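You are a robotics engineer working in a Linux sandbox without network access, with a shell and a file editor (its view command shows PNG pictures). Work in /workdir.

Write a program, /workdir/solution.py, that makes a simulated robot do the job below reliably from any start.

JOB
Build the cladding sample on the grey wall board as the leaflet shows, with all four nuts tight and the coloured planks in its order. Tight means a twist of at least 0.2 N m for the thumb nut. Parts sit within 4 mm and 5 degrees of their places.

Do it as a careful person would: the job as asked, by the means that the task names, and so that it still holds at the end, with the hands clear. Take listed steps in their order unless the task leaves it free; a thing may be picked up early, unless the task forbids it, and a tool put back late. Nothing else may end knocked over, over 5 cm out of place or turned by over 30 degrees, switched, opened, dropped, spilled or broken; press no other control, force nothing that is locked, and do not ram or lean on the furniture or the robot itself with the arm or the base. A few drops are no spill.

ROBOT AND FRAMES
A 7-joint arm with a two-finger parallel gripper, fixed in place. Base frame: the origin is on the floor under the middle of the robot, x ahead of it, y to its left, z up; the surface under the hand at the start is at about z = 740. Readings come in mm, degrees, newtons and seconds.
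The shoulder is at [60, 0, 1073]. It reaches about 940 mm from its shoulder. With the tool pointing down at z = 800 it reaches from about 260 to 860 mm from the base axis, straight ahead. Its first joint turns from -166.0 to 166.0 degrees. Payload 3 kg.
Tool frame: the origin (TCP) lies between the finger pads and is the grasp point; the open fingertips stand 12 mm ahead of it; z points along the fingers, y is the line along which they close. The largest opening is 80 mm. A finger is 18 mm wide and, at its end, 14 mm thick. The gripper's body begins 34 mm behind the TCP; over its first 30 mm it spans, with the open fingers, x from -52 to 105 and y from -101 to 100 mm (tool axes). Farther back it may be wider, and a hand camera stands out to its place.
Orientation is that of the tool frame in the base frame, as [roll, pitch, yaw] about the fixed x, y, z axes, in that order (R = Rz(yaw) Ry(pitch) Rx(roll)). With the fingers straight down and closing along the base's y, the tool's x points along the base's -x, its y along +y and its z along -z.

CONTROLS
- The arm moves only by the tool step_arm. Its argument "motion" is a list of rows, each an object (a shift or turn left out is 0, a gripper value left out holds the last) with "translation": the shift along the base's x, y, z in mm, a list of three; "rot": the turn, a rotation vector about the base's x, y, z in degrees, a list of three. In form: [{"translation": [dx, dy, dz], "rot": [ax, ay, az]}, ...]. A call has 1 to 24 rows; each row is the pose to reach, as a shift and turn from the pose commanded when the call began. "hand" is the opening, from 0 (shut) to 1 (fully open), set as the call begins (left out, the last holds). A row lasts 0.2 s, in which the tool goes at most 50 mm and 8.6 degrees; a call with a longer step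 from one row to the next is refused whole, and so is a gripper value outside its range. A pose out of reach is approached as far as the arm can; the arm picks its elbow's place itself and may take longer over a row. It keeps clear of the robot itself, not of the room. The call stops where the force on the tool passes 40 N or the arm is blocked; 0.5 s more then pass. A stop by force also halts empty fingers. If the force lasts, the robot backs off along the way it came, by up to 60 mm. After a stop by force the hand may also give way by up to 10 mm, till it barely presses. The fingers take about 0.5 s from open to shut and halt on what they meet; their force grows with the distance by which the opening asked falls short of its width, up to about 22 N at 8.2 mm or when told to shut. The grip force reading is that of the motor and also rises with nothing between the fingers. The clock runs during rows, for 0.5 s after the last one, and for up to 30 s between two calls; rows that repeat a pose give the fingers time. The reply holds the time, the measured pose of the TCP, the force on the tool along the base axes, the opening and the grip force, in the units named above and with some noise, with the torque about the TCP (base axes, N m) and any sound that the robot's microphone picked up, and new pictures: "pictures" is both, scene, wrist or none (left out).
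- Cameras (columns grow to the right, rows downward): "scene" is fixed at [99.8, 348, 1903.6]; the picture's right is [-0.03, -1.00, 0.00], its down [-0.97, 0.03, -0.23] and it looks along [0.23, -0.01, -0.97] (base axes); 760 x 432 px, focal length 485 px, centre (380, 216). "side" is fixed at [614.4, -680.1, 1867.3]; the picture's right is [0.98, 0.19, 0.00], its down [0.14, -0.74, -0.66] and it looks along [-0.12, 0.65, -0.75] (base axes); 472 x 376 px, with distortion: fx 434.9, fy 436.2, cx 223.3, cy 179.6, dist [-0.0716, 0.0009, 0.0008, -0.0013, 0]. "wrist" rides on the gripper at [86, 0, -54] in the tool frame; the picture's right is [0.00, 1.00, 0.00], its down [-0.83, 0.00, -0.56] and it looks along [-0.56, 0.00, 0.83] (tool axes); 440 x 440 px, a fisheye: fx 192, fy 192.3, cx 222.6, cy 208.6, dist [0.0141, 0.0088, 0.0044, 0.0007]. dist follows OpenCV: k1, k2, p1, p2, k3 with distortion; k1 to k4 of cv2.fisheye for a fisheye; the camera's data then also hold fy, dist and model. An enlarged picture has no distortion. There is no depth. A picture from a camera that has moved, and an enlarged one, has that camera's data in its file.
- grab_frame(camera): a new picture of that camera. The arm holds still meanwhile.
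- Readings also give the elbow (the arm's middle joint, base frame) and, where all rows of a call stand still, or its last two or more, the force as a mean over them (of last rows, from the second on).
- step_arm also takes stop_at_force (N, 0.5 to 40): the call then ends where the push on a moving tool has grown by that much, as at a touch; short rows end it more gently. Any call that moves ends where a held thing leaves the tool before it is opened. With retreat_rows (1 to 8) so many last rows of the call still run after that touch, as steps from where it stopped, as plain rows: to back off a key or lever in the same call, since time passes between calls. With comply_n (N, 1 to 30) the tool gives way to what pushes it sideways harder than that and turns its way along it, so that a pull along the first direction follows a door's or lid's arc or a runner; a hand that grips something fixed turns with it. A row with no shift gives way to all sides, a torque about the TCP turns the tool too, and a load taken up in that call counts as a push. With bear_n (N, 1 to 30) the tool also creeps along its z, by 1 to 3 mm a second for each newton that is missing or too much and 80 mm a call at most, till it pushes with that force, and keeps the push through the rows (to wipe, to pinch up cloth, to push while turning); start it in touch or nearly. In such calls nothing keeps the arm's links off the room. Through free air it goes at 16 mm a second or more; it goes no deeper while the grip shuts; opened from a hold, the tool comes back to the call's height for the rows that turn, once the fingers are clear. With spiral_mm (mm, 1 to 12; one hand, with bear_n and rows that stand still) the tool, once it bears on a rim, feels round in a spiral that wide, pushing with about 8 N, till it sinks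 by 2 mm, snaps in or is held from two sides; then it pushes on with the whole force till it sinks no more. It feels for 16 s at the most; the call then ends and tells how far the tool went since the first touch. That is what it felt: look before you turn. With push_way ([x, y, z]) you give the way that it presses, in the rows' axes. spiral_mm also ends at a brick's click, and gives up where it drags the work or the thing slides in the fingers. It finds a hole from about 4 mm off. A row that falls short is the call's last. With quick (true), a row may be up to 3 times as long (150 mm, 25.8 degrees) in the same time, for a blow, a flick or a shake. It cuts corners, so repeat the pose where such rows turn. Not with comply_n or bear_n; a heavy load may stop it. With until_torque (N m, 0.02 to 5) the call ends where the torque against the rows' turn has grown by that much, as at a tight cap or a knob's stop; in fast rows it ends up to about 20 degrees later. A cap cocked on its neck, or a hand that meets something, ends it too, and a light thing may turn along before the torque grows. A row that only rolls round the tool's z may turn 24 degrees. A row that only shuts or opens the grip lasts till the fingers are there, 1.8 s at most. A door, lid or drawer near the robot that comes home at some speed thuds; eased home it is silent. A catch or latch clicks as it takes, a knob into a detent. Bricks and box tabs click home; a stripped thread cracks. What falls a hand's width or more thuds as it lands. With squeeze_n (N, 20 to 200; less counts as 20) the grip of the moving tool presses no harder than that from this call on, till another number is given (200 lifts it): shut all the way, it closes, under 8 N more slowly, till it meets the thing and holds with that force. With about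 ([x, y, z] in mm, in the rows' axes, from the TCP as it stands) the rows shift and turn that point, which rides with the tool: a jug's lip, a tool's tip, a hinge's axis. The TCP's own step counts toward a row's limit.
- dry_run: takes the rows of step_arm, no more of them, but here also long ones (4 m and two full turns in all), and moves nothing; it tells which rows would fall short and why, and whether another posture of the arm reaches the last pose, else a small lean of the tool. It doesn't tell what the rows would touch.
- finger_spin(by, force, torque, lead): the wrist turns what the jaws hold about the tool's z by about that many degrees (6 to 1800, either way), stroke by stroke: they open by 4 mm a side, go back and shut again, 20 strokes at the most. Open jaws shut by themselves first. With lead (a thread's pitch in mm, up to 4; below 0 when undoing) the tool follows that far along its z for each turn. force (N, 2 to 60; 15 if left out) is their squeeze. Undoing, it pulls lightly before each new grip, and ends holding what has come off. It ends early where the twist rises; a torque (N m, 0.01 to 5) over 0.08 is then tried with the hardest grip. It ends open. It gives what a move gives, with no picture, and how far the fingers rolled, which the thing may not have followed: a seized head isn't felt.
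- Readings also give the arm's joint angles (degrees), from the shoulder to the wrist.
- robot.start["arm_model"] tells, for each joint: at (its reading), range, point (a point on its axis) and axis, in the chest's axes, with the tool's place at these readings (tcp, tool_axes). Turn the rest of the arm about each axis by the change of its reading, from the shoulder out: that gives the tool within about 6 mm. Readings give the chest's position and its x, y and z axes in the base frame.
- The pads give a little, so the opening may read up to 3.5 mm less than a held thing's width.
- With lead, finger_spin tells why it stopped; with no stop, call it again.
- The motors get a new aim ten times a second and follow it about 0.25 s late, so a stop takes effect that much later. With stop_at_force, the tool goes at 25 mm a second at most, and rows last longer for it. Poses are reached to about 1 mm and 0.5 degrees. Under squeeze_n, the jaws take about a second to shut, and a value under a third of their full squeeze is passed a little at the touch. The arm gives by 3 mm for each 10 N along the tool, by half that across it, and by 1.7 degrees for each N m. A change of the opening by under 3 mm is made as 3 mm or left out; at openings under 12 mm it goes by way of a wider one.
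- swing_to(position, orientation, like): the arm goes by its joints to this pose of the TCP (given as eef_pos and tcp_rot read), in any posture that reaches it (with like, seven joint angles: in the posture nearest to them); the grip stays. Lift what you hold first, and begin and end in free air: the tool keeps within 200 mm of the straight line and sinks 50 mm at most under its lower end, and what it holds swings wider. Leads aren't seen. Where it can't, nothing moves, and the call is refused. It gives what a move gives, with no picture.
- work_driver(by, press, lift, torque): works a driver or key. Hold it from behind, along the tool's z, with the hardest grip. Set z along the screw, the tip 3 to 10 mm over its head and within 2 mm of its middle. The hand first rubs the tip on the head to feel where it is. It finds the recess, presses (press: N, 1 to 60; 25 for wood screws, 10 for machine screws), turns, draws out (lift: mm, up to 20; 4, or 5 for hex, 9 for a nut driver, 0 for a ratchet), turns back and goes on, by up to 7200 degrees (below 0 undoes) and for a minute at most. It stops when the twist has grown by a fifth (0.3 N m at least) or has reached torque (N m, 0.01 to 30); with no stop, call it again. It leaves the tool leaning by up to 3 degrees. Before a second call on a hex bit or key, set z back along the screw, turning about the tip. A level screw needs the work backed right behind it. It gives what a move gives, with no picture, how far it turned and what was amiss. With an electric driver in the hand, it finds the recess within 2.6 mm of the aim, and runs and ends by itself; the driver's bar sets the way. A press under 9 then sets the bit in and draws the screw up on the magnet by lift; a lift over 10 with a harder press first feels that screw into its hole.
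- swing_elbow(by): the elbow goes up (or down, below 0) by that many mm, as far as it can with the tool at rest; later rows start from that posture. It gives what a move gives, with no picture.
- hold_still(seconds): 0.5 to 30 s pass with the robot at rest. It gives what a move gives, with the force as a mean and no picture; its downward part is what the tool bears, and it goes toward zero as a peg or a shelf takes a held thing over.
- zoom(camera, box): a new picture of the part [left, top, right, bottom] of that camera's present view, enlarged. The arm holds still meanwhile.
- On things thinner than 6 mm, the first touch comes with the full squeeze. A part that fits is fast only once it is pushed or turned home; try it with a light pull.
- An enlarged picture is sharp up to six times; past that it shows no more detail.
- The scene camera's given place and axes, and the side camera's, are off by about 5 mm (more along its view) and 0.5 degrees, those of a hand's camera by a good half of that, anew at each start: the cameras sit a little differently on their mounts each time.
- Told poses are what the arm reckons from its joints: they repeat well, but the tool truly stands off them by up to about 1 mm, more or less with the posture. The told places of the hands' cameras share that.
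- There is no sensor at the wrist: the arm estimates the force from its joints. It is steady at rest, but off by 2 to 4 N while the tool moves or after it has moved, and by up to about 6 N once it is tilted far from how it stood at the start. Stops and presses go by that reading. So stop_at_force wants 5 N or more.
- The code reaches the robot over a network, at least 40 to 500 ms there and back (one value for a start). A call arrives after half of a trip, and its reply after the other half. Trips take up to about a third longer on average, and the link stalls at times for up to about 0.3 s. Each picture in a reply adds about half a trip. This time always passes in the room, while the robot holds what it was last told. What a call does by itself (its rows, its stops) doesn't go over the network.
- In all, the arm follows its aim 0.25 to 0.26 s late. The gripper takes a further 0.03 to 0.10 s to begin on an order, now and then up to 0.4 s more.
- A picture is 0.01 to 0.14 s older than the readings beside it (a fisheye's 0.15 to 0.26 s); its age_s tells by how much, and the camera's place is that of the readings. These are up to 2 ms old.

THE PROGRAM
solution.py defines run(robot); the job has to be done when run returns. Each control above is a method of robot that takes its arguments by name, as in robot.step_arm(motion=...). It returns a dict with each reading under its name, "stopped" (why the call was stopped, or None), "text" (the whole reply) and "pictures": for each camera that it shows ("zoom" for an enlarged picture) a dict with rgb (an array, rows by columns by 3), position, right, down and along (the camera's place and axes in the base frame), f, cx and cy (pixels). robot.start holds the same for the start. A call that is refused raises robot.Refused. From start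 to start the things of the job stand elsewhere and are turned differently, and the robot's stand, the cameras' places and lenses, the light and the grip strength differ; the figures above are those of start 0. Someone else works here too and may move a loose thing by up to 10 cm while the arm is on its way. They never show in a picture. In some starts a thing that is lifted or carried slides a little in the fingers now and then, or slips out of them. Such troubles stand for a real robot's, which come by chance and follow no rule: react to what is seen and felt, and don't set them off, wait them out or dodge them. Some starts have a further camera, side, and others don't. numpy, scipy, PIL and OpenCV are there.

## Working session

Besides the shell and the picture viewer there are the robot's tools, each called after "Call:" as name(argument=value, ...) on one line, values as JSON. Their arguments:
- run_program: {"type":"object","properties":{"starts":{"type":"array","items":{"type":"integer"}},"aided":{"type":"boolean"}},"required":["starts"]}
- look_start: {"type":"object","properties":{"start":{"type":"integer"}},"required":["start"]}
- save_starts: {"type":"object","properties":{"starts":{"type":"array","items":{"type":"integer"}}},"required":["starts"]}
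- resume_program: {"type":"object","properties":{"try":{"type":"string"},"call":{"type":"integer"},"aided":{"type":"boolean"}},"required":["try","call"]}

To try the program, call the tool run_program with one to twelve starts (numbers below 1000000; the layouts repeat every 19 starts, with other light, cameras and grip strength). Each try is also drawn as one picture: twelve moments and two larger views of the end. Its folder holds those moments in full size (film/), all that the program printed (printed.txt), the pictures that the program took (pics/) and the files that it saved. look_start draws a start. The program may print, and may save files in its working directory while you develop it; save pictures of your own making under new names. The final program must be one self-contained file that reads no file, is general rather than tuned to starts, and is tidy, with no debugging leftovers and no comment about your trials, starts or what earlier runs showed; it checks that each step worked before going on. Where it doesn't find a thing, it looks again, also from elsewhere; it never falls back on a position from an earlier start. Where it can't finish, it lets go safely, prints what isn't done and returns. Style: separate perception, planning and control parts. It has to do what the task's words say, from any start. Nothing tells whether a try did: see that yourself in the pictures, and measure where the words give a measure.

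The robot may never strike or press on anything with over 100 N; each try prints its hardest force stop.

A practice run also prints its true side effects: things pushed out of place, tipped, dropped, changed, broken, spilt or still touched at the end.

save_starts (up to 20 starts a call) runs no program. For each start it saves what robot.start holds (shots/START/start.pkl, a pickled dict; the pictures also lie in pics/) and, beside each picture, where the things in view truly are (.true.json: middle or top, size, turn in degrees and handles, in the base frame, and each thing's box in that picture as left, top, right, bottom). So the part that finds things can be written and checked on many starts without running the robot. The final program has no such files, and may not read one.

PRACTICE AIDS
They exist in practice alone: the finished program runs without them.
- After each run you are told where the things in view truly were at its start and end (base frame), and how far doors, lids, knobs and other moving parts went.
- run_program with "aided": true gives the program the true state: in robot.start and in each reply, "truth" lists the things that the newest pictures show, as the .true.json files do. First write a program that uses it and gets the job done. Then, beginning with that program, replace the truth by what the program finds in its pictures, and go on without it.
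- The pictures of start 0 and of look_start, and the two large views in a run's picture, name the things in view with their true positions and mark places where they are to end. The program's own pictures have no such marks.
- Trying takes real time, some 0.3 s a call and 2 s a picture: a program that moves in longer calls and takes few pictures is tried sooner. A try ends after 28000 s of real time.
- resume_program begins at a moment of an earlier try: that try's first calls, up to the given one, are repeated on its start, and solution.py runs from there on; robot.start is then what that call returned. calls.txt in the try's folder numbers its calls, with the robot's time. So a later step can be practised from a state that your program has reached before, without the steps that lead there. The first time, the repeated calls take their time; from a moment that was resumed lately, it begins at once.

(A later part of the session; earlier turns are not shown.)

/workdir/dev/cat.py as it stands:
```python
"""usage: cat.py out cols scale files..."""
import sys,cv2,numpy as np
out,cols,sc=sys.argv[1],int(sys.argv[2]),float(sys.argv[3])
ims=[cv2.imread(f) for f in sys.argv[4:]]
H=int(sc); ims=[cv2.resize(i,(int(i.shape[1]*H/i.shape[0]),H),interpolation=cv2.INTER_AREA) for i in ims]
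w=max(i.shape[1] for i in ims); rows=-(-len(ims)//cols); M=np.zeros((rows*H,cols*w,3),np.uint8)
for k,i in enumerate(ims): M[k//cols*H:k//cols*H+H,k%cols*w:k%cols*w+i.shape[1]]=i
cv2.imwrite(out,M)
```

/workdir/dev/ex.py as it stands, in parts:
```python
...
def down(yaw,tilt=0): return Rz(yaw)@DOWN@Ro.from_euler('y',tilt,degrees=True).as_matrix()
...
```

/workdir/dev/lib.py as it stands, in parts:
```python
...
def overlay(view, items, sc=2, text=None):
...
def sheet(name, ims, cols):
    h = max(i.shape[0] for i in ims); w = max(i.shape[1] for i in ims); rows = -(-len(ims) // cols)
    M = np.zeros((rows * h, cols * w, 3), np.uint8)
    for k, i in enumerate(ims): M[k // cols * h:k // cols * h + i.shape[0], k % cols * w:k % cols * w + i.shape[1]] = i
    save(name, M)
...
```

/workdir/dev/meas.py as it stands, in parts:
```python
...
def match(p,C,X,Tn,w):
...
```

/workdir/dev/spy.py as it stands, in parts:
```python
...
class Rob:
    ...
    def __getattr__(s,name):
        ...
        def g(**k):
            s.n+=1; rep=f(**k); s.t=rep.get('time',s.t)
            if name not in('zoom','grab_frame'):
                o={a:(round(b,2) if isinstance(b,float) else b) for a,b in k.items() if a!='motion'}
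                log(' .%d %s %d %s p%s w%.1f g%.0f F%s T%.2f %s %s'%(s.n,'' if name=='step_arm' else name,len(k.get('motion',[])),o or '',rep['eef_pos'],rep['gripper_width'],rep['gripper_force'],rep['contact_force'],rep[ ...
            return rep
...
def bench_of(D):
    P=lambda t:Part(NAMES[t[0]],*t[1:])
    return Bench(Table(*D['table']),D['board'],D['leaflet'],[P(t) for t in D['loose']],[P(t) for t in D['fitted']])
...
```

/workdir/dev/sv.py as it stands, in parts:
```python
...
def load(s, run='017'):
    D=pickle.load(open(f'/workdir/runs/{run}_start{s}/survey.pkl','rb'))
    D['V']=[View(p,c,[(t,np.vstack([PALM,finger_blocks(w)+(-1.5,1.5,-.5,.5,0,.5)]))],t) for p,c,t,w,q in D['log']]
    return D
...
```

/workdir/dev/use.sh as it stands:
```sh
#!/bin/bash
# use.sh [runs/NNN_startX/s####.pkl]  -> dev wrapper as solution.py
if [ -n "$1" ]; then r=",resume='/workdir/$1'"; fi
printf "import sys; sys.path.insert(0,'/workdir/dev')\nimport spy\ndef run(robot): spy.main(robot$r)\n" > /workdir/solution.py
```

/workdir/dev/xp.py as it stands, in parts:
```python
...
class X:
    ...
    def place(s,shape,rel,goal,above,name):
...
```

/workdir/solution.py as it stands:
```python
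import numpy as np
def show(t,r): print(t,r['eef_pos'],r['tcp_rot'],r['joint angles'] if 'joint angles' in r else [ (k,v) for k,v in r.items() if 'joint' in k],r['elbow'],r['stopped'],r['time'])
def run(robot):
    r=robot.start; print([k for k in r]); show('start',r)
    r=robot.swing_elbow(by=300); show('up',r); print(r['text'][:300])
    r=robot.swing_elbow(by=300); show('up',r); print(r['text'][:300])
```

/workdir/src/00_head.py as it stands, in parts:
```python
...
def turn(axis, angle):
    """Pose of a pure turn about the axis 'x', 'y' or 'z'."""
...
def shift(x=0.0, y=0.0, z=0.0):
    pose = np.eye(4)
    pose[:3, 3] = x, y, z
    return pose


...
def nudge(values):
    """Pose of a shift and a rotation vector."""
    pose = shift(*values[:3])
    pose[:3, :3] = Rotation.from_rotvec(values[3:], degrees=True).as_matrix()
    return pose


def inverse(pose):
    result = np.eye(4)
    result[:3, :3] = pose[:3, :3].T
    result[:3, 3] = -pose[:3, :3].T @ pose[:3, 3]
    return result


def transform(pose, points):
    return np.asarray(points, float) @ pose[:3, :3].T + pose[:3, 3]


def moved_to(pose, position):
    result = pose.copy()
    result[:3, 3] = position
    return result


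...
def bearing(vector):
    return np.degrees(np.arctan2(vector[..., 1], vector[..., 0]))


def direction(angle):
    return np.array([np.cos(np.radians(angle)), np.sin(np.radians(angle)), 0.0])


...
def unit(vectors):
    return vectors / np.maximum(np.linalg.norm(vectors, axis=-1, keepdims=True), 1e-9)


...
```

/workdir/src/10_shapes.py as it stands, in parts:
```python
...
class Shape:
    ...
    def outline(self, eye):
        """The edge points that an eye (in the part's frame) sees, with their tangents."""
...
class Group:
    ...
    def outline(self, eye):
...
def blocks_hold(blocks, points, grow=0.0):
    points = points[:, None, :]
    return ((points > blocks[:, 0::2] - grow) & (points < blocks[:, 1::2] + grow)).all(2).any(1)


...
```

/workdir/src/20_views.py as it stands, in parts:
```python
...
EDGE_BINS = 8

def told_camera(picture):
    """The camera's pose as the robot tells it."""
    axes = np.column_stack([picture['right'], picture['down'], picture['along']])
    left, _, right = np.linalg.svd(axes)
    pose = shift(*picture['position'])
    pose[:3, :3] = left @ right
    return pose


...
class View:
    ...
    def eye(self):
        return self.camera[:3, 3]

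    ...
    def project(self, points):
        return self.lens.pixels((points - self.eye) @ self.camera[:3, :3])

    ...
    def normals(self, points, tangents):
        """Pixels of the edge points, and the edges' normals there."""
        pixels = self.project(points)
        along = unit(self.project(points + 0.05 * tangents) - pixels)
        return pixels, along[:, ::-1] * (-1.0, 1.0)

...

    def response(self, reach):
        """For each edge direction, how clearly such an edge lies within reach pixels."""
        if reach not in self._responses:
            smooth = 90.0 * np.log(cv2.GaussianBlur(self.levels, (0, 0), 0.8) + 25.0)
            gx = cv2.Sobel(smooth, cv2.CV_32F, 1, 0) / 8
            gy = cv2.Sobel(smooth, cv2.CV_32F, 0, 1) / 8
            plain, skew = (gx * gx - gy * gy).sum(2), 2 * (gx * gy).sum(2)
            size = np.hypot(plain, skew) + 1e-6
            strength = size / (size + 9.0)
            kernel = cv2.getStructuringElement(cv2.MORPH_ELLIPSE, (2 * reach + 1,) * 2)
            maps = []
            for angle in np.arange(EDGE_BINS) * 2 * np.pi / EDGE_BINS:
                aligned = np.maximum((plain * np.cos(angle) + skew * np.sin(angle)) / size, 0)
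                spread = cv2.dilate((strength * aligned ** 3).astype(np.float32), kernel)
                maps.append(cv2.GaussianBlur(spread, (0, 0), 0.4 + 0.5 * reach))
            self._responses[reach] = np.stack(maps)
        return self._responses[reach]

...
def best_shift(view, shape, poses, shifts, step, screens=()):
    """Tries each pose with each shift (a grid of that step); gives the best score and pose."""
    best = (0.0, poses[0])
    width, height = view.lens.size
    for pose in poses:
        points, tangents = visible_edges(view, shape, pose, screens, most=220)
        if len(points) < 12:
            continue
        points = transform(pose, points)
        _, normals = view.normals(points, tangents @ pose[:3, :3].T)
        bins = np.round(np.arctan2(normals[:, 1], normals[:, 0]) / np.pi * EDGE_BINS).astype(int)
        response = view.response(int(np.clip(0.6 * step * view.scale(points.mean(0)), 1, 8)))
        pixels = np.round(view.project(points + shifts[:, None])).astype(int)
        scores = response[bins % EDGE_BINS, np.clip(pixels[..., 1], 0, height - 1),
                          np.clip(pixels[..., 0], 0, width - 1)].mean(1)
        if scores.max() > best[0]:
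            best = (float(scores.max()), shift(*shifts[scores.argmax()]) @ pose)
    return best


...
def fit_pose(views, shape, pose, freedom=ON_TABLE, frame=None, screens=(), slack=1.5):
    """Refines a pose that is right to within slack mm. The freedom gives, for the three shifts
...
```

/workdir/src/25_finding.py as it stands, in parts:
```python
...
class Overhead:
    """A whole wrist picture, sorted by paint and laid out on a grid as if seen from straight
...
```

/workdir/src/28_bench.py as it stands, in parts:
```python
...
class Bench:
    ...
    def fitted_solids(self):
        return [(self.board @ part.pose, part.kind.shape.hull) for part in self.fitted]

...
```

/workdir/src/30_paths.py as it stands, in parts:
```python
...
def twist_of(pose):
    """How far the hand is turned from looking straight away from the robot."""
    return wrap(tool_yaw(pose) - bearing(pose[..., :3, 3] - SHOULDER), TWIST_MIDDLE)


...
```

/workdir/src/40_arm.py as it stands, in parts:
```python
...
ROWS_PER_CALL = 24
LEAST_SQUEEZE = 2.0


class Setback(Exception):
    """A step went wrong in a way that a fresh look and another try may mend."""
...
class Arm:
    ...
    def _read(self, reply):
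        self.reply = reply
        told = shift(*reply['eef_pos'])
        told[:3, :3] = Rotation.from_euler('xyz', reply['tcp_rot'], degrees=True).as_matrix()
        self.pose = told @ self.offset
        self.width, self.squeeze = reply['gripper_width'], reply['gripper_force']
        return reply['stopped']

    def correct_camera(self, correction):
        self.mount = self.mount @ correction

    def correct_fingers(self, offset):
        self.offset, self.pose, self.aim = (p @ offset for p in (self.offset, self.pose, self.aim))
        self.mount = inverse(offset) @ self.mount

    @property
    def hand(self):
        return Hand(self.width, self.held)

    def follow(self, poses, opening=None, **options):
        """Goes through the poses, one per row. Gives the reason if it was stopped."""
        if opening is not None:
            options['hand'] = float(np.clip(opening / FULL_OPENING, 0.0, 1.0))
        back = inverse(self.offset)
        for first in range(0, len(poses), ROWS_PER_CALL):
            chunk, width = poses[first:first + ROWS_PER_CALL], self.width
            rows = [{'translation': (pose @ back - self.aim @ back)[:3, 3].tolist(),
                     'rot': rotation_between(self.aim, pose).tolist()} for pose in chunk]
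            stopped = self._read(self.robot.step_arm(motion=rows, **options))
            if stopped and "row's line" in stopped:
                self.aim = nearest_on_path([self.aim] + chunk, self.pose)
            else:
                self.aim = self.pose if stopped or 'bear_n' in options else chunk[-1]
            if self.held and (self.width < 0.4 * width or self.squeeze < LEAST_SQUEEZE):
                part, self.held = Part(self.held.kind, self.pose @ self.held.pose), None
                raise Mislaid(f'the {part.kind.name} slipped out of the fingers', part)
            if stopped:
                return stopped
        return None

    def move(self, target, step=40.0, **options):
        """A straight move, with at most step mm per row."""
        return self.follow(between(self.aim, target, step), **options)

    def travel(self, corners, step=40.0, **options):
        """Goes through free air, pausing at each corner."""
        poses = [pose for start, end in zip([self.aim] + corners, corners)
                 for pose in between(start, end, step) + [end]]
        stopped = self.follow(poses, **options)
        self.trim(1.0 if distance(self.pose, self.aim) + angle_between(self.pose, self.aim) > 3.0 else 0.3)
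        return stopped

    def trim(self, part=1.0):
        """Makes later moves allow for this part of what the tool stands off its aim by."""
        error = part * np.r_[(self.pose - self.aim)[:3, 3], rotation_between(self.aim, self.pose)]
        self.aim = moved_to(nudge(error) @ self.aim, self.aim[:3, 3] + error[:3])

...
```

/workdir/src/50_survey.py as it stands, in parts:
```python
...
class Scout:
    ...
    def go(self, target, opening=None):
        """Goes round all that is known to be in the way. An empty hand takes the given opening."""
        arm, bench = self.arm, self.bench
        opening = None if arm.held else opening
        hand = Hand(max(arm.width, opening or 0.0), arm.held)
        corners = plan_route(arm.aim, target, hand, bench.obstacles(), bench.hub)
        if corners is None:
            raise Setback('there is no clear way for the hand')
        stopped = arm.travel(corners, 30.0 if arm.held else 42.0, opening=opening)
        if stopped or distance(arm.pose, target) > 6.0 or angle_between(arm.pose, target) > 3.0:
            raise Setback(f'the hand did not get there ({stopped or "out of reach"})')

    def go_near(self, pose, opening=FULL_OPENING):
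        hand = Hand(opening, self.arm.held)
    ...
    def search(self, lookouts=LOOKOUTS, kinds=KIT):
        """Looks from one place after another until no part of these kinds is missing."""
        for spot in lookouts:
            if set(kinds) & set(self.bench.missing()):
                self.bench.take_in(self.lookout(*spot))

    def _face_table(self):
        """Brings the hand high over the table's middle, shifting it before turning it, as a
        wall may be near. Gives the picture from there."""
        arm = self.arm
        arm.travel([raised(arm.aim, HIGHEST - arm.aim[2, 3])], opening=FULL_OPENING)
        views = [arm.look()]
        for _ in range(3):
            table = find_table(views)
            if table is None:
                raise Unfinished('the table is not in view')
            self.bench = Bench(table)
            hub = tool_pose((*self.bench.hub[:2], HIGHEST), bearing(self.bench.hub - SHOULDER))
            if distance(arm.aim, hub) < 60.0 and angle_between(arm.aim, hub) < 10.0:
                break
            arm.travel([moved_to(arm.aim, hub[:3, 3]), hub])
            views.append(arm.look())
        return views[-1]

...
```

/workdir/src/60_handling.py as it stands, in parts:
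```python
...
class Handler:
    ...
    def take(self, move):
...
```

```bash
cd /workdir; python3 - <<'EOF'
import re
p='src/40_arm.py'; s=open(p).read()
s=s.replace("""        self.width, self.squeeze = reply['gripper_width'], reply['gripper_force']
""","""        self.width, self.squeeze = reply['gripper_width'], reply['gripper_force']
        self.joints = np.array(reply['joint angles'])
""")
s=s.replace("""    def trim(self, part=1.0):""","""    @property
    def is_contorted(self):
        return abs(self.joints[2]) > 70.0 or abs(self.joints[4]) > 80.0

    def ease(self):
        \"\"\"Long moves roll the upper arm and swing the elbow aside. Undoes that, the tool at rest.\"\"\"
        if abs(self.joints[2]) < MOST_ROLL:
            return
        self._read(self.robot.swing_elbow(by=300.0))
        if abs(self.joints[2]) > MOST_ROLL and abs(self.joints[1]) < 7.0:
            self.swing_to(self.aim)
        self.trim()

    def swing_to(self, pose):
        \"\"\"Goes to the pose by the joints, ending with the elbow up and the forearm not rolled.\"\"\"
        told, (_, lean, _, elbow, _, wrist, _) = pose @ inverse(self.offset), self.joints
        like = [bearing(told[:3, 3] - SHOULDER), lean, 0.0, elbow, 0.0, abs(wrist), -twist_of(told)]
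        angles = Rotation.from_matrix(told[:3, :3]).as_euler('xyz', degrees=True)
        try:
            stopped = self._read(self.robot.swing_to(
                position=told[:3, 3].tolist(), orientation=angles.tolist(), like=list(map(float, like))))
        except self.robot.Refused:
            return
        self.aim = self.pose if stopped else pose

    def trim(self, part=1.0):""")
s=s.replace("LEAST_SQUEEZE = 2.0\n","LEAST_SQUEEZE = 2.0\nMOST_ROLL = 15.0\n")
open(p,'w').write(s)
p='src/50_survey.py'; s=open(p).read()
s=s.replace("""            raise Setback(f'the hand did not get there ({stopped or "out of reach"})')
""","""            raise Setback(f'the hand did not get there ({stopped or "out of reach"})')
        arm.ease()
""")
s=s.replace("""            arm.travel([moved_to(arm.aim, hub[:3, 3]), hub])
""","""            arm.travel([moved_to(arm.aim, hub[:3, 3]), hub])
            arm.ease()
""")
open(p,'w').write(s)
p='dev/spy.py'; s=open(p).read()
s=s.replace("""F%s T%.2f %s %s'%""","""F%s T%.2f q%s %s %s'%""").replace("rep['torque'][2],rep['stopped']","rep['torque'][2],[round(q) for q in rep['joint angles']],rep['stopped']")
open(p,'w').write(s)
EOF
dev/use.sh
```

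```text
(no output)
```

Call:
run_program(starts=[38,48])

```text
start 38: the program ran to its end; ended at 531 s after 287 calls; force stops 0; side effects: none; picture: runs/031_start38/film.png
truly, at the start (base frame, mm): wall board middle [455.0, 371.0, 767.0], turned -45.0 degrees; thermal pad middle [216.0, 516.0, 745.0], turned -14.0 degrees; wall bracket middle [127.0, 456.0, 764.0], turned -12.0 degrees; thermal pad middle [16.0, 616.0, 745.0], turned 151.0 degrees; wall bracket middle [333.0, 703.0, 764.0], turned -177.0 degrees; thermal pad middle [158.0, 725.0, 745.0], turned 119.0 degrees; wall bracket middle [91.0, 656.0, 764.0], turned 29.0 degrees; thermal pad middle [160.0, 585.0, 745.0], turned -117.0 degrees; wall bracket middle [268.0, 600.0, 764.0], turned 40.0 degrees; insulation slab middle [714.0, -63.0, 760.0], turned -116.0 degrees; carrier rail middle [257.0, 458.0, 752.0], turned 47.0 degrees; carrier rail middle [567.0, 203.0, 752.0], turned 48.0 degrees; white plank middle [655.0, 123.0, 750.0], turned -50.0 degrees; green plank middle [476.0, 20.0, 750.0], turned -52.0 degrees; red plank middle [734.0, 201.0, 750.0], turned 149.0 degrees; black plank middle [580.0, 60.0, 750.0], turned -41.0 degrees
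truly, at the end (base frame, mm): wall board middle [455.0, 371.0, 767.0], turned -45.0 degrees; thermal pad middle [455.0, 498.0, 765.0], turned -45.0 degrees; wall bracket middle [572.0, 360.0, 794.0], turned -46.0 degrees; thermal pad middle [582.0, 369.0, 765.0], turned -45.0 degrees; wall bracket middle [338.0, 381.0, 794.0], turned 134.0 degrees; thermal pad middle [455.0, 244.0, 765.0], turned 134.0 degrees; wall bracket middle [464.0, 253.0, 794.0], turned 135.0 degrees; thermal pad middle [328.0, 372.0, 765.0], turned 135.0 degrees; wall bracket middle [445.0, 488.0, 794.0], turned -46.0 degrees; insulation slab middle [714.0, -63.0, 760.0], turned -116.0 degrees; carrier rail middle [257.0, 458.0, 752.0], turned 47.0 degrees; carrier rail middle [567.0, 203.0, 752.0], turned 48.0 degrees; white plank middle [655.0, 123.0, 750.0], turned -50.0 degrees; green plank middle [476.0, 20.0, 750.0], turned -52.0 degrees; red plank middle [734.0, 201.0, 750.0], turned 149.0 degrees; black plank middle [580.0, 60.0, 750.0], turned -41.0 degrees
EXC Unfinished('the thumb nut slipped out of the fingers')
calls 287 real 701 cpu 77

start 48: the program ran to its end; ended at 1301 s after 675 calls; force stops 0; side effects: none; picture: runs/031_start48/film.png
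truly, at the start (base frame, mm): wall board middle [506.0, 347.0, 767.0], turned -45.0 degrees; thermal pad middle [210.0, 414.0, 745.0], turned 116.0 degrees; wall bracket middle [45.0, 536.0, 764.0], turned -176.0 degrees; thermal pad middle [123.0, 470.0, 745.0], turned 56.0 degrees; wall bracket middle [207.0, 539.0, 764.0], turned -13.0 degrees; thermal pad middle [388.0, 577.0, 745.0], turned 102.0 degrees; wall bracket middle [255.0, 665.0, 764.0], turned -158.0 degrees; thermal pad middle [237.0, 321.0, 745.0], turned 16.0 degrees; wall bracket middle [428.0, 687.0, 764.0], turned -53.0 degrees; insulation slab middle [768.0, -25.0, 760.0], turned 44.0 degrees; carrier rail middle [369.0, 465.0, 752.0], turned 44.0 degrees; carrier rail middle [635.0, 202.0, 752.0], turned 45.0 degrees; white plank middle [721.0, 119.0, 750.0], turned -41.0 degrees; green plank middle [592.0, 7.0, 750.0], turned -27.0 degrees; red plank middle [897.0, 197.0, 750.0], turned -60.0 degrees; black plank middle [669.0, 65.0, 750.0], turned -48.0 degrees
truly, at the end (base frame, mm): wall board middle [505.0, 346.0, 767.0], turned -45.0 degrees; thermal pad middle [505.0, 220.0, 765.0], turned 134.0 degrees; wall bracket middle [515.0, 230.0, 794.0], turned 134.0 degrees; thermal pad middle [631.0, 345.0, 765.0], turned -45.0 degrees; wall bracket middle [495.0, 464.0, 794.0], turned -45.0 degrees; thermal pad middle [379.0, 347.0, 765.0], turned 135.0 degrees; wall bracket middle [388.0, 358.0, 794.0], turned 135.0 degrees; thermal pad middle [505.0, 473.0, 765.0], turned -45.0 degrees; wall bracket middle [621.0, 335.0, 794.0], turned -46.0 degrees; insulation slab middle [505.0, 347.0, 780.0], turned 135.0 degrees; carrier rail middle [472.0, 315.0, 822.0], turned 135.0 degrees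; carrier rail middle [536.0, 378.0, 822.0], turned 135.0 degrees; white plank middle [434.0, 418.0, 830.0], turned 45.0 degrees; green plank middle [481.0, 371.0, 830.0], turned 45.0 degrees; red plank middle [527.0, 324.0, 830.0], turned -135.0 degrees; black plank middle [575.0, 276.0, 830.0], turned 45.0 degrees
calls 675 real 2428 cpu 80
```

```bash
cd /workdir; cat > dev/q.py <<'EOF'
import re,sys,numpy as np
for r in sys.argv[1:]:
    Q=[];L=[]
    for l in open(r+'/calls.log'):
        m=re.search(r'^ \.(\d+) (\w*) .* q\[(.*?)\]',l)
        if m: Q.append([int(x) for x in m[3].split(',')]); L.append((int(m[1]),m[2]))
    Q=np.array(Q); print(r,'q3',Q[:,2].min(),Q[:,2].max(),'q5',Q[:,4].min(),Q[:,4].max(),'q6',Q[:,5].min(),'elbow',sum(n=='swing_elbow' for _,n in L),'swing',sum(n=='swing_to' for _,n in L))
    if len(sys.argv)<4: print(' '.join('%d%s:%d/%d/%d'%(n,k[6:7],q[1],q[2],q[4]) for (n,k),q in zip(L,Q) if k or abs(q[2])>25))
EOF
python3 dev/q.py runs/031_start38 runs/031_start48; grep -h SETBACK runs/031_start*/events.log | cut -c1-150;  python3 dev/cat.py pics/a.png 4 330 runs/031_start38/v*_round?b.jpg
```

```text
runs/031_start38 q3 -35 50 q5 -35 35 q6 1 elbow 25 swing 5
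7e:-18/22/8 9:4/27/-2 10e:4/27/-2 11t:4/12/-1 14e:13/16/-6 17e:5/22/-3 18t:5/2/0 25e:3/16/-1 26t:3/2/0 35e:10/21/-4 57:33/27/-25 58e:31/17/-16 62e:31/17/-16 97e:32/10/-9 109:30/32/-29 110e:28/23/-21 114e:25/6/-5 120:34/-30/29 121:43/-35/35 122e:39/-22/21 150e:23/-4/2 153:24/28/-15 154:25/32/-18 155e:22/15/-8 168e:30/-17/14 175e:31/-16/14 195e:30/-3/3 235e:35/17/-15 239e:35/17/-15 245:19/30/-21 246e:19/30/-21 248:21/27/-23 251:23/27/-24 252:14/34/-14 255:-1/31/3 256e:-1/31/3 257t:-1/31/3 260:-1/31/0 261e:-1/31/0 262t:-1/31/0 268:23/34/-22 269:21/35/-20 270:14/40/-12 272:15/41/-14 273e:15/41/-14 276:14/30/-10 277e:14/30/-10 280:15/50/-17 281e:12/33/-10
runs/031_start48 q3 -34 37 q5 -29 40 q6 -8 elbow 28 swing 4
7e:-18/17/6 10e:7/20/-4 11t:7/1/0 20e:16/19/-8 22:7/28/-5 23e:7/28/-5 26e:-15/24/10 28:8/26/-8 29e:8/26/-8 31:9/28/-9 32e:9/28/-9 34:17/37/-12 35e:16/37/-12 39:5/36/-13 40e:5/36/-13 41t:4/1/0 60e:40/-15/15 64e:40/-17/16 89e:16/15/-11 93e:16/15/-11 180:22/26/-6 181e:22/26/-6 184:22/26/-6 185e:22/26/-6 192e:26/6/17 211e:20/-16/34 220:13/-34/20 221e:13/-34/20 224:13/-34/20 225e:13/-34/20 236:45/-28/30 237:45/-28/30 240:46/-28/30 242:46/-28/30 244:46/-28/30 246:46/-28/30 248:46/-27/29 250:46/-28/30 251:46/-28/30 254:46/-28/30 256:46/-27/29 258:46/-28/30 260:46/-28/31 262:46/-28/30 264:46/-28/30 265:46/-28/30 268:46/-29/31 270:46/-29/31 272:46/-29/31 274:46/-28/30 276:46/-28/30 277:46/-28/30 281:46/-28/30 282:46/-28/30 285:47/-29/31 286:47/-29/31 289:46/-28/31 290:46/-28/31 293:46/-27/29 294:46/-27/29 315:22/-30/30 316:22/-30/30 319:22/-28/29 321:22/-30/30 323:22/-29/30 325:22/-29/30 327:22/-29/30 329:22/-29/30 330:22/-29/30 333:22/-29/32 335:22/-28/30 337:22/-28/31 339:22/-29/32 341:23/-29/32 343:22/-28/31 344:22/-28/31 347:23/-29/31 349:22/-28/30 351:22/-27/30 352:22/-26/30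 355:22/-26/29 356:22/-26/29 360:22/-26/29 361:22/-26/29 364:22/-27/30 365:22/-26/30 378e:0/-21/0 379t:0/-21/0 383e:1/-21/1 384t:1/-21/1 394:24/-26/28 395:24/-26/28 398:24/-26/27 400:24/-26/27 402:24/-26/27 404:24/-27/28 406:24/-26/27 408:24/-26/27 409:24/-26/27 530e:45/-16/14 534e:45/-16/15 565:11/28/-14 566e:11/28/-14 569:11/28/-15 570e:11/28/-15 632e:60/-15/15 656e:32/-17/15 660e:32/-17/15
[139 273s] SETBACK the bracket slipped out of the fingers at 329.5 565.1 777.7 -0.0 0.3 10.1
[268 502s] SETBACK the thumb nut slipped out of the fingers at 434.4 398.8 844.3 0.1 0.0 -56.4
    pickle.dump(state(job),open('s%04d.pkl'%R[0].n,'wb')); log('SETBACK '+str(s)+(' at '+f2(six(s.part.pose)) if isinstance(s,Mislaid) else '')); retu
```

View /workdir/pics/a.png

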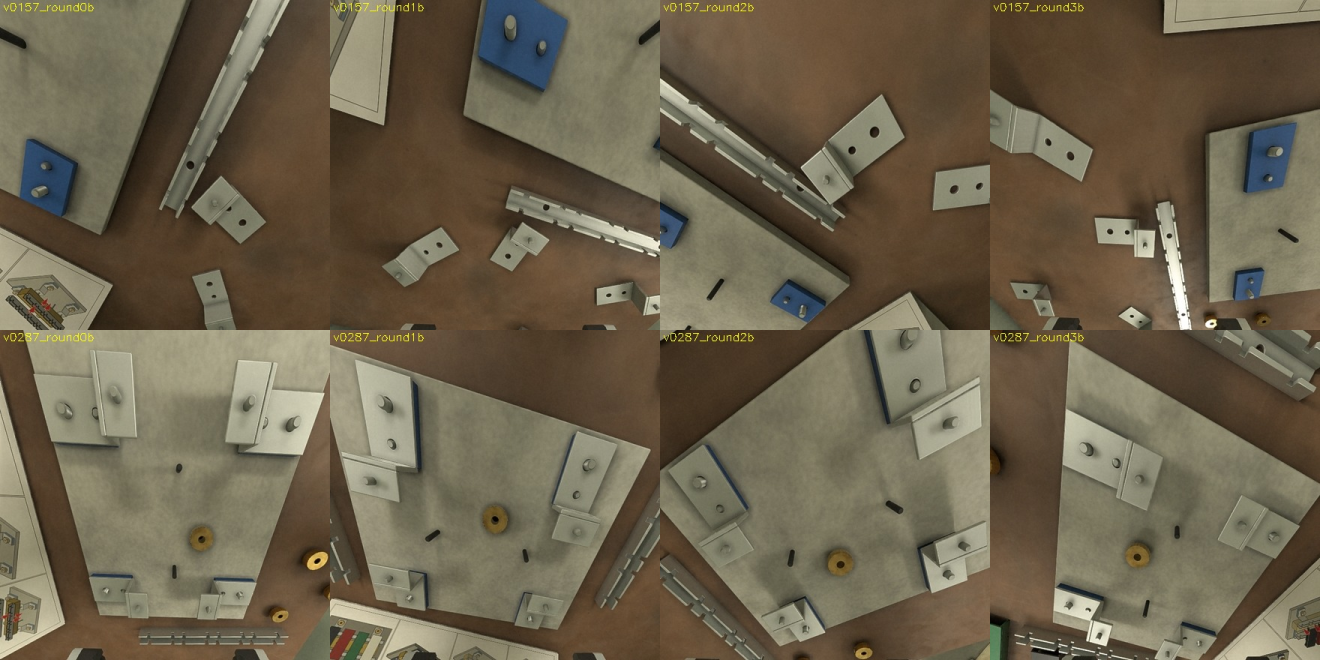

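```bash
cd /workdir; python3 - <<'EOF'
p='src/40_arm.py'; s=open(p).read()
a=s.index("    def ease(self):"); b=s.index("    def trim(self")
s=s[:a]+'''    def ease(self):
        """Long moves roll the upper arm and swing the elbow aside. Undoes that in steps so small
        that the tool keeps its place."""
        lean, roll = np.abs(self.joints[1:3])
        if roll > MOST_ROLL and not self.is_contorted:
            for steps_left in range(int(roll * np.sqrt(lean) / 85.0) + 1, 0, -1):
                self.swing_to(self.aim, 1.0 / steps_left)
            self.trim()

    def swing_to(self, pose, part=1.0):
        """Goes to the pose by the joints, and by this part toward the posture with the elbow up."""
        told, (_, lean, _, elbow, _, wrist, _) = pose @ inverse(self.offset), self.joints
        easy = bearing(told[:3, 3] - SHOULDER), lean, 0.0, elbow, 0.0, wrist, -twist_of(told)
        angles = Rotation.from_matrix(told[:3, :3]).as_euler('xyz', degrees=True)
        like = self.joints + part * (easy - self.joints)
        try:
            reply = self.robot.swing_to(position=told[:3, 3].tolist(), orientation=angles.tolist(),
                                        like=like.tolist())
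        except self.robot.Refused:
            return
        self.aim = self.pose if self._read(reply) else pose

'''+s[b:]
s=s.replace("        self.aim = self.pose if self._read(reply) else pose\n","        stopped = self._read(reply)\n        self.aim = self.pose if stopped else pose\n")
open(p,'w').write(s)
EOF
cat > src/26_strays.py <<'EOF'


# ======================================================================================
# Perception: finding a fallen part, however it lies
# ======================================================================================

ANY_WAY = (10.0, 10.0, 10.0, 10.0, 10.0, 10.0)
CORE_RADIUS = 48.0


def sphere(count):
    """Directions spread evenly, from straight up to straight down."""
    heights = 1.0 - (2.0 * np.arange(count) + 1.0) / count
    return np.array([np.sqrt(1.0 - z * z) * direction(137.508 * i) + z * UP for i, z in enumerate(heights)])


def with_up(up):
    """The least turn that brings this direction of a part to point upward."""
    axis = np.cross(up, UP)
    angle = np.degrees(np.arctan2(np.linalg.norm(axis), up[2]))
    return nudge([0, 0, 0, *angle * unit(axis + (1e-6, 0, 0))])


class EdgeCloud:
    """For each cell of a space and each direction, how well several views agree that an edge
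    of this paint runs there which no known thing accounts for."""

    CELL = 2.0
    DIRECTIONS = sphere(56)[:28]

    def __init__(self, pairs, paint, low, high, known):
        self.low = np.asarray(low, float)
        counts = np.ceil((high - self.low) / self.CELL).astype(int)
        cells = np.indices(counts).reshape(3, -1).T
        cells = cells[self._painted(pairs, paint, self.low + self.CELL * cells)]
        views = [close for _, close in pairs]
        reaches = [max(1, round(view.scale((self.low + high) / 2))) for view in views]
        cells = cells[np.mean([view.at(view.response(reach).max(0), self.low + self.CELL * cells)
                               for view, reach in zip(views, reaches)], axis=0) > 0.4]
        for pose, blocks in known:
            cells = cells[~blocks_hold(blocks, transform(inverse(pose), self.low + self.CELL * cells), 2.5)]
        points = self.low + self.CELL * cells
        self.values = np.zeros((len(self.DIRECTIONS), *counts), np.uint8)
        for values, along in zip(self.values, self.DIRECTIONS):
            agreed = np.mean([view.edge_scores(points, along, reach)
                              for view, reach in zip(views, reaches)], axis=0)
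            values[tuple(cells.T)] = 255.0 * agreed ** 2

    @staticmethod
    def _painted(pairs, paint, points):
        votes = np.zeros(len(points))
        for whole, _ in pairs:
            votes += whole.at(cv2.dilate(Overhead(whole).paints[paint], np.ones((5, 5))), points)
        return votes > 0.55 * len(pairs)

    def _bins(self, tangents):
        return np.abs(tangents @ self.DIRECTIONS.T).argmax(-1)

    def scan(self, templates, radius, most=3000):
        """The best place for each template (points and tangents about its middle), on a coarse
        grid: the scores and the places."""
        border = int(radius / (2 * self.CELL)) + 2
        coarse = ndimage.maximum_filter(self.values, (1, 4, 4, 4))[:, ::2, ::2, ::2]
        density = ndimage.gaussian_filter(coarse.max(0).astype(np.float32) ** 2, border / 3.0, mode='constant')
        places = np.column_stack(np.unravel_index(np.argsort(-density, axis=None)[:most], density.shape))
        coarse = np.pad(coarse, [(0, 0)] + 3 * [(border, border)])
        strides = np.array(coarse.strides)
        starts = np.sort((places + border) @ strides[1:])
        scores, chosen = [], []
        for points, tangents in templates:
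            offsets = np.round(points / (2 * self.CELL)).astype(int) @ strides[1:] + self._bins(tangents) * strides[0]
            sums = coarse.take(offsets[:, None] + starts).mean(0, dtype=np.float32)
            scores.append(sums.max() / 255.0)
            chosen.append(starts[sums.argmax()])
        places = np.column_stack(np.unravel_index(chosen, coarse.shape[1:])) - border
        return np.array(scores), self.low + 2 * self.CELL * places

    @cached_property
    def _smooth(self):
        return ndimage.uniform_filter(ndimage.maximum_filter(self.values, (1, 2, 2, 2)), (1, 2, 2, 2), origin=(0, -1, -1, -1))

    def scores(self, poses, points, tangents):
        turned = poses[:, :3, :3].transpose(0, 2, 1)
        cells = np.round((points @ turned + poses[:, None, :3, 3] - self.low) / self.CELL).astype(int)
        inside = ((cells >= 0) & (cells < self.values.shape[1:])).all(2)
        cells[~inside] = 0
        return (self._smooth[(self._bins(tangents @ turned), *cells.transpose(2, 0, 1))] * inside).mean(1) / 255.0

    def climb(self, shape, pose):
        """Betters a rough pose, one shift or turn at a time. Gives the score and the pose."""
        points, tangents = seen_from_above(shape, pose[2, :3], 160)
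        pose = pose @ shift(*shape.middle)
        spans = np.array([max(6.0, 1.5 * (shape.radius - CORE_RADIUS)), 6.0, 6.0, 14.0, 12.0, 12.0])
        for scale, axis in itertools.product((1.0, 1.0, 0.5, 0.3), (5, 4, 1, 2, 3, 0)):
            values = np.linspace(-1.0, 1.0, 1 + 2 * int(max(12.0, spans[axis] / 1.5))) * scale * spans[axis]
            poses = np.array([pose @ step(axis, value) for value in values])
            scores = self.scores(poses, points, tangents) - 1e-4 * np.abs(values)
            pose = poses[scores.argmax()]
        return scores.max(), pose @ shift(*-shape.middle)


def step(axis, value):
    return shift(*value * np.eye(3)[axis]) if axis < 3 else turn('xyz'[axis - 3], value)


def seen_from_above(shape, up, most, radius=np.inf):
    """Some edge points, about the shape's middle, and their tangents, as they show from above."""
    points, tangents = shape.outline(shape.middle + 250.0 * up)
    near = np.flatnonzero(np.abs(points - shape.middle).max(1) < radius)
    chosen = near[np.linspace(0, len(near) - 1, most).astype(int)]
    return points[chosen] - shape.middle, tangents[chosen]


@functools.cache
def core_templates(kind):
    """The middle stretch of a part's edges, turned every way: the turns and the templates."""
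    ups = [up for up in sphere(200) if 0.0 <= bearing(up) % 360.0 < 360.0 / kind.turns + 5.0]
    turns, templates = [], []
    for up in ups:
        points, tangents = seen_from_above(kind.shape, up, 60, CORE_RADIUS)
        for yaw in range(0, 360, 12):
            turns.append(turn('z', yaw) @ with_up(up))
            templates.append((transform(turns[-1], points), transform(turns[-1], tangents)))
    return turns, templates


def distinct(shape, poses, most, apart):
    """The first of the poses that do not fill nearly the same space."""
    chosen, taken = [], []
    for pose in poses:
        corners = transform(pose, shape.corners)
        if all(np.linalg.norm(corners[:, None] - other, axis=2).min(1).max() > apart for other in taken):
            chosen.append(pose)
            taken.append(corners)
            if len(chosen) == most:
                break
    return chosen


def find_fallen(pairs, kind, centre, span, known):
    """The best fit, in any pose within span of the centre, of a part to pairs of whole and close
    views from several sides. The known things are given as (pose, blocks)."""
    shape, views = kind.shape, [close for _, close in pairs]
    low = (centre[0] - span, centre[1] - span, TABLE_Z + 3.0)
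    cloud = EdgeCloud(pairs, kind.paint, low, np.add(low, (2 * span, 2 * span, 140.0)), known)
    turns, templates = core_templates(kind)
    scores, places = cloud.scan(templates, 1.8 * min(shape.radius, CORE_RADIUS))
    rough = (shift(*places[i]) @ turns[i] @ shift(*-shape.middle) for i in np.argsort(-scores))
    climbed = sorted((cloud.climb(shape, pose) for pose in distinct(shape, rough, 40, 6.0)), key=lambda o: -o[0])
    poses = distinct(shape, [pose for _, pose in climbed], 6, 2.5)
    poses += [pose @ shift(*shape.middle) @ turn('z', 180.0) @ shift(*-shape.middle) for pose in poses[:2] if kind is PADS]
    fits = [fit_pose(views, shape, pose, ANY_WAY, screens=known, slack=3.0) for pose in poses]
    global DEBUG
    DEBUG = cloud, scores.max(), climbed, fits
    return max(fits, key=lambda fit: fit.support)
EOF
python3 - <<'EOF'
p='/workdir/src/20_views.py'; s=open(p).read()
s=s.replace('''    def response(self, reach):''','''    def at(self, image, points):
        """The image's values at the pixels nearest to the points; zero outside the picture."""
        pixels = np.round(self.project(points)).astype(int)
        inside = ((pixels >= 0) & (pixels < self.lens.size)).all(-1)
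        pixels[~inside] = 0
        return image[..., pixels[..., 1], pixels[..., 0]] * inside

    def edge_scores(self, points, tangents, reach):
        """How clearly the picture has edges at these points, running along these tangents."""
        bins = edge_bins(self.normals(points, tangents)[1])
        return self.at(self.response(reach), points)[bins, np.arange(len(points))]

    def response(self, reach):''')
s=s.replace('''def told_camera(''','''def edge_bins(normals):
    return np.round(bearing(normals) / 180.0 * EDGE_BINS).astype(int) % EDGE_BINS


def told_camera(''')
s=s.replace('''        _, normals = view.normals(points, tangents @ pose[:3, :3].T)
        bins = np.round(np.arctan2(normals[:, 1], normals[:, 0]) / np.pi * EDGE_BINS).astype(int)
''','''        bins = edge_bins(view.normals(points, tangents @ pose[:3, :3].T)[1])
''').replace("response[bins % EDGE_BINS, ","response[bins, ")
open(p,'w').write(s)
EOF
cat > dev/ff.py <<'EOF'
import lib,spy,glob,re
from lib import *
def case(run,n,kind,sn,centre):
    pairs=[(pickle.load(open(f'{run}/v{n:04d}_round{i}a.pkl','rb'))[0],pickle.load(open(f'{run}/v{n:04d}_round{i}b.pkl','rb'))[0]) for i in range(4)]
    b=spy.bench_of(pickle.load(open(f'{run}/s{sn:04d}.pkl','rb'))); k=spy.NAMES[kind]
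    known=[(b.board,BOARD.hull),(b.leaflet,LEAFLET.hull)]+b.fitted_solids()+[p.solid for p in b.loose]
    t=time.process_time(); f=find_fallen(pairs,k,centre,k.shape.radius+100,known); cloud,sc,cl,fits=lib.DEBUG
    print(run[5:],n,kind,'cpu%.1f scan%.2f'%(time.process_time()-t,sc),'climb',np.round([c[0] for c in cl[:4]],2),'sup',np.round([x.support for x in fits],2),'mid',spy.f2(transform(f.pose,k.shape.middle)),'up',f.pose[2,:3])
    top=cv2.resize(cloud.values.max((0,3))[::-1,::-1],pairs[0][1].rgb.shape[:2])
    ims=[overlay(pairs[i][1],[(k.shape,f.pose)],sc=1) for i in (0,2)]+[np.dstack([top]*3)]
    return [cv2.resize(i,(330,330),interpolation=cv2.INTER_AREA) for i in ims]
def cases(run):
    for l in open(run+'/events.log'):
        m=re.match(r'\[(\d+) .*SETBACK the (.*) (slipped|does not lie)',l)
        if m: sn,kind=int(m[1]),m[2]
        m=re.match(r'\[(\d+) .*round at (.*)',l)
        if m: yield run,int(m[1]),kind,sn,np.array(m[2].split(),float)
if __name__=='__main__':
    ims=sum((case(*c) for r in sys.argv[1:] for c in cases(r)),[]); sheet('/workdir/pics/a.png',ims,6)
EOF
python3 dev/ff.py runs/028_start{42,43,45,47,49} runs/031_start38
```

```text
028_start42 110 pad cpu4.5 scan0.77 climb [0.72 0.71 0.71 0.71] sup [1.   1.   1.   1.   0.99 1.   0.81 0.81] mid 485.5 473.2 764.8 up [ 0.01 -0.   -1.  ]
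028_start43 77 pad cpu4.0 scan0.72 climb [0.69 0.69 0.69 0.68] sup [0.98 0.98 0.98 0.98 0.98 0.98 0.8  0.8 ] mid 601.6 327.2 765.4 up [ 0.01  0.   -1.  ]
028_start45 687 black plank cpu11.4 scan0.44 climb [0.25 0.24 0.24 0.24] sup [0.68 0.57 0.7  0.35 0.56 0.21] mid 449.3 295.1 749.7 up [ 0.01 -0.01  1.  ]
028_start47 73 pad cpu3.8 scan0.76 climb [0.73 0.73 0.73 0.72] sup [0.97 0.97 0.96 0.96 0.96 0.96 0.77 0.78] mid 304.8 679.8 744.9 up [-0.03  0.01  1.  ]
028_start49 160 bracket cpu13.1 scan0.56 climb [0.49 0.49 0.49 0.48] sup [0.9  0.9  0.9  0.9  0.9  0.63] mid 366.5 473.6 789.4 up [0.27 0.74 0.61]
031_start38 157 bracket cpu11.4 scan0.49 climb [0.4  0.4  0.37 0.37] sup [0.55 0.54 0.5  0.49 0.48 0.56] mid 302.5 544.4 787.8 up [-0.43  0.85  0.3 ]
031_start38 287 thumb nut cpu2.5 scan0.69 climb [0.61 0.6  0.6  0.6 ] sup [0.96 0.96 0.97 0.97 0.96 0.96] mid 424.0 357.2 768.9 up [0.02 0.01 1.  ]
```

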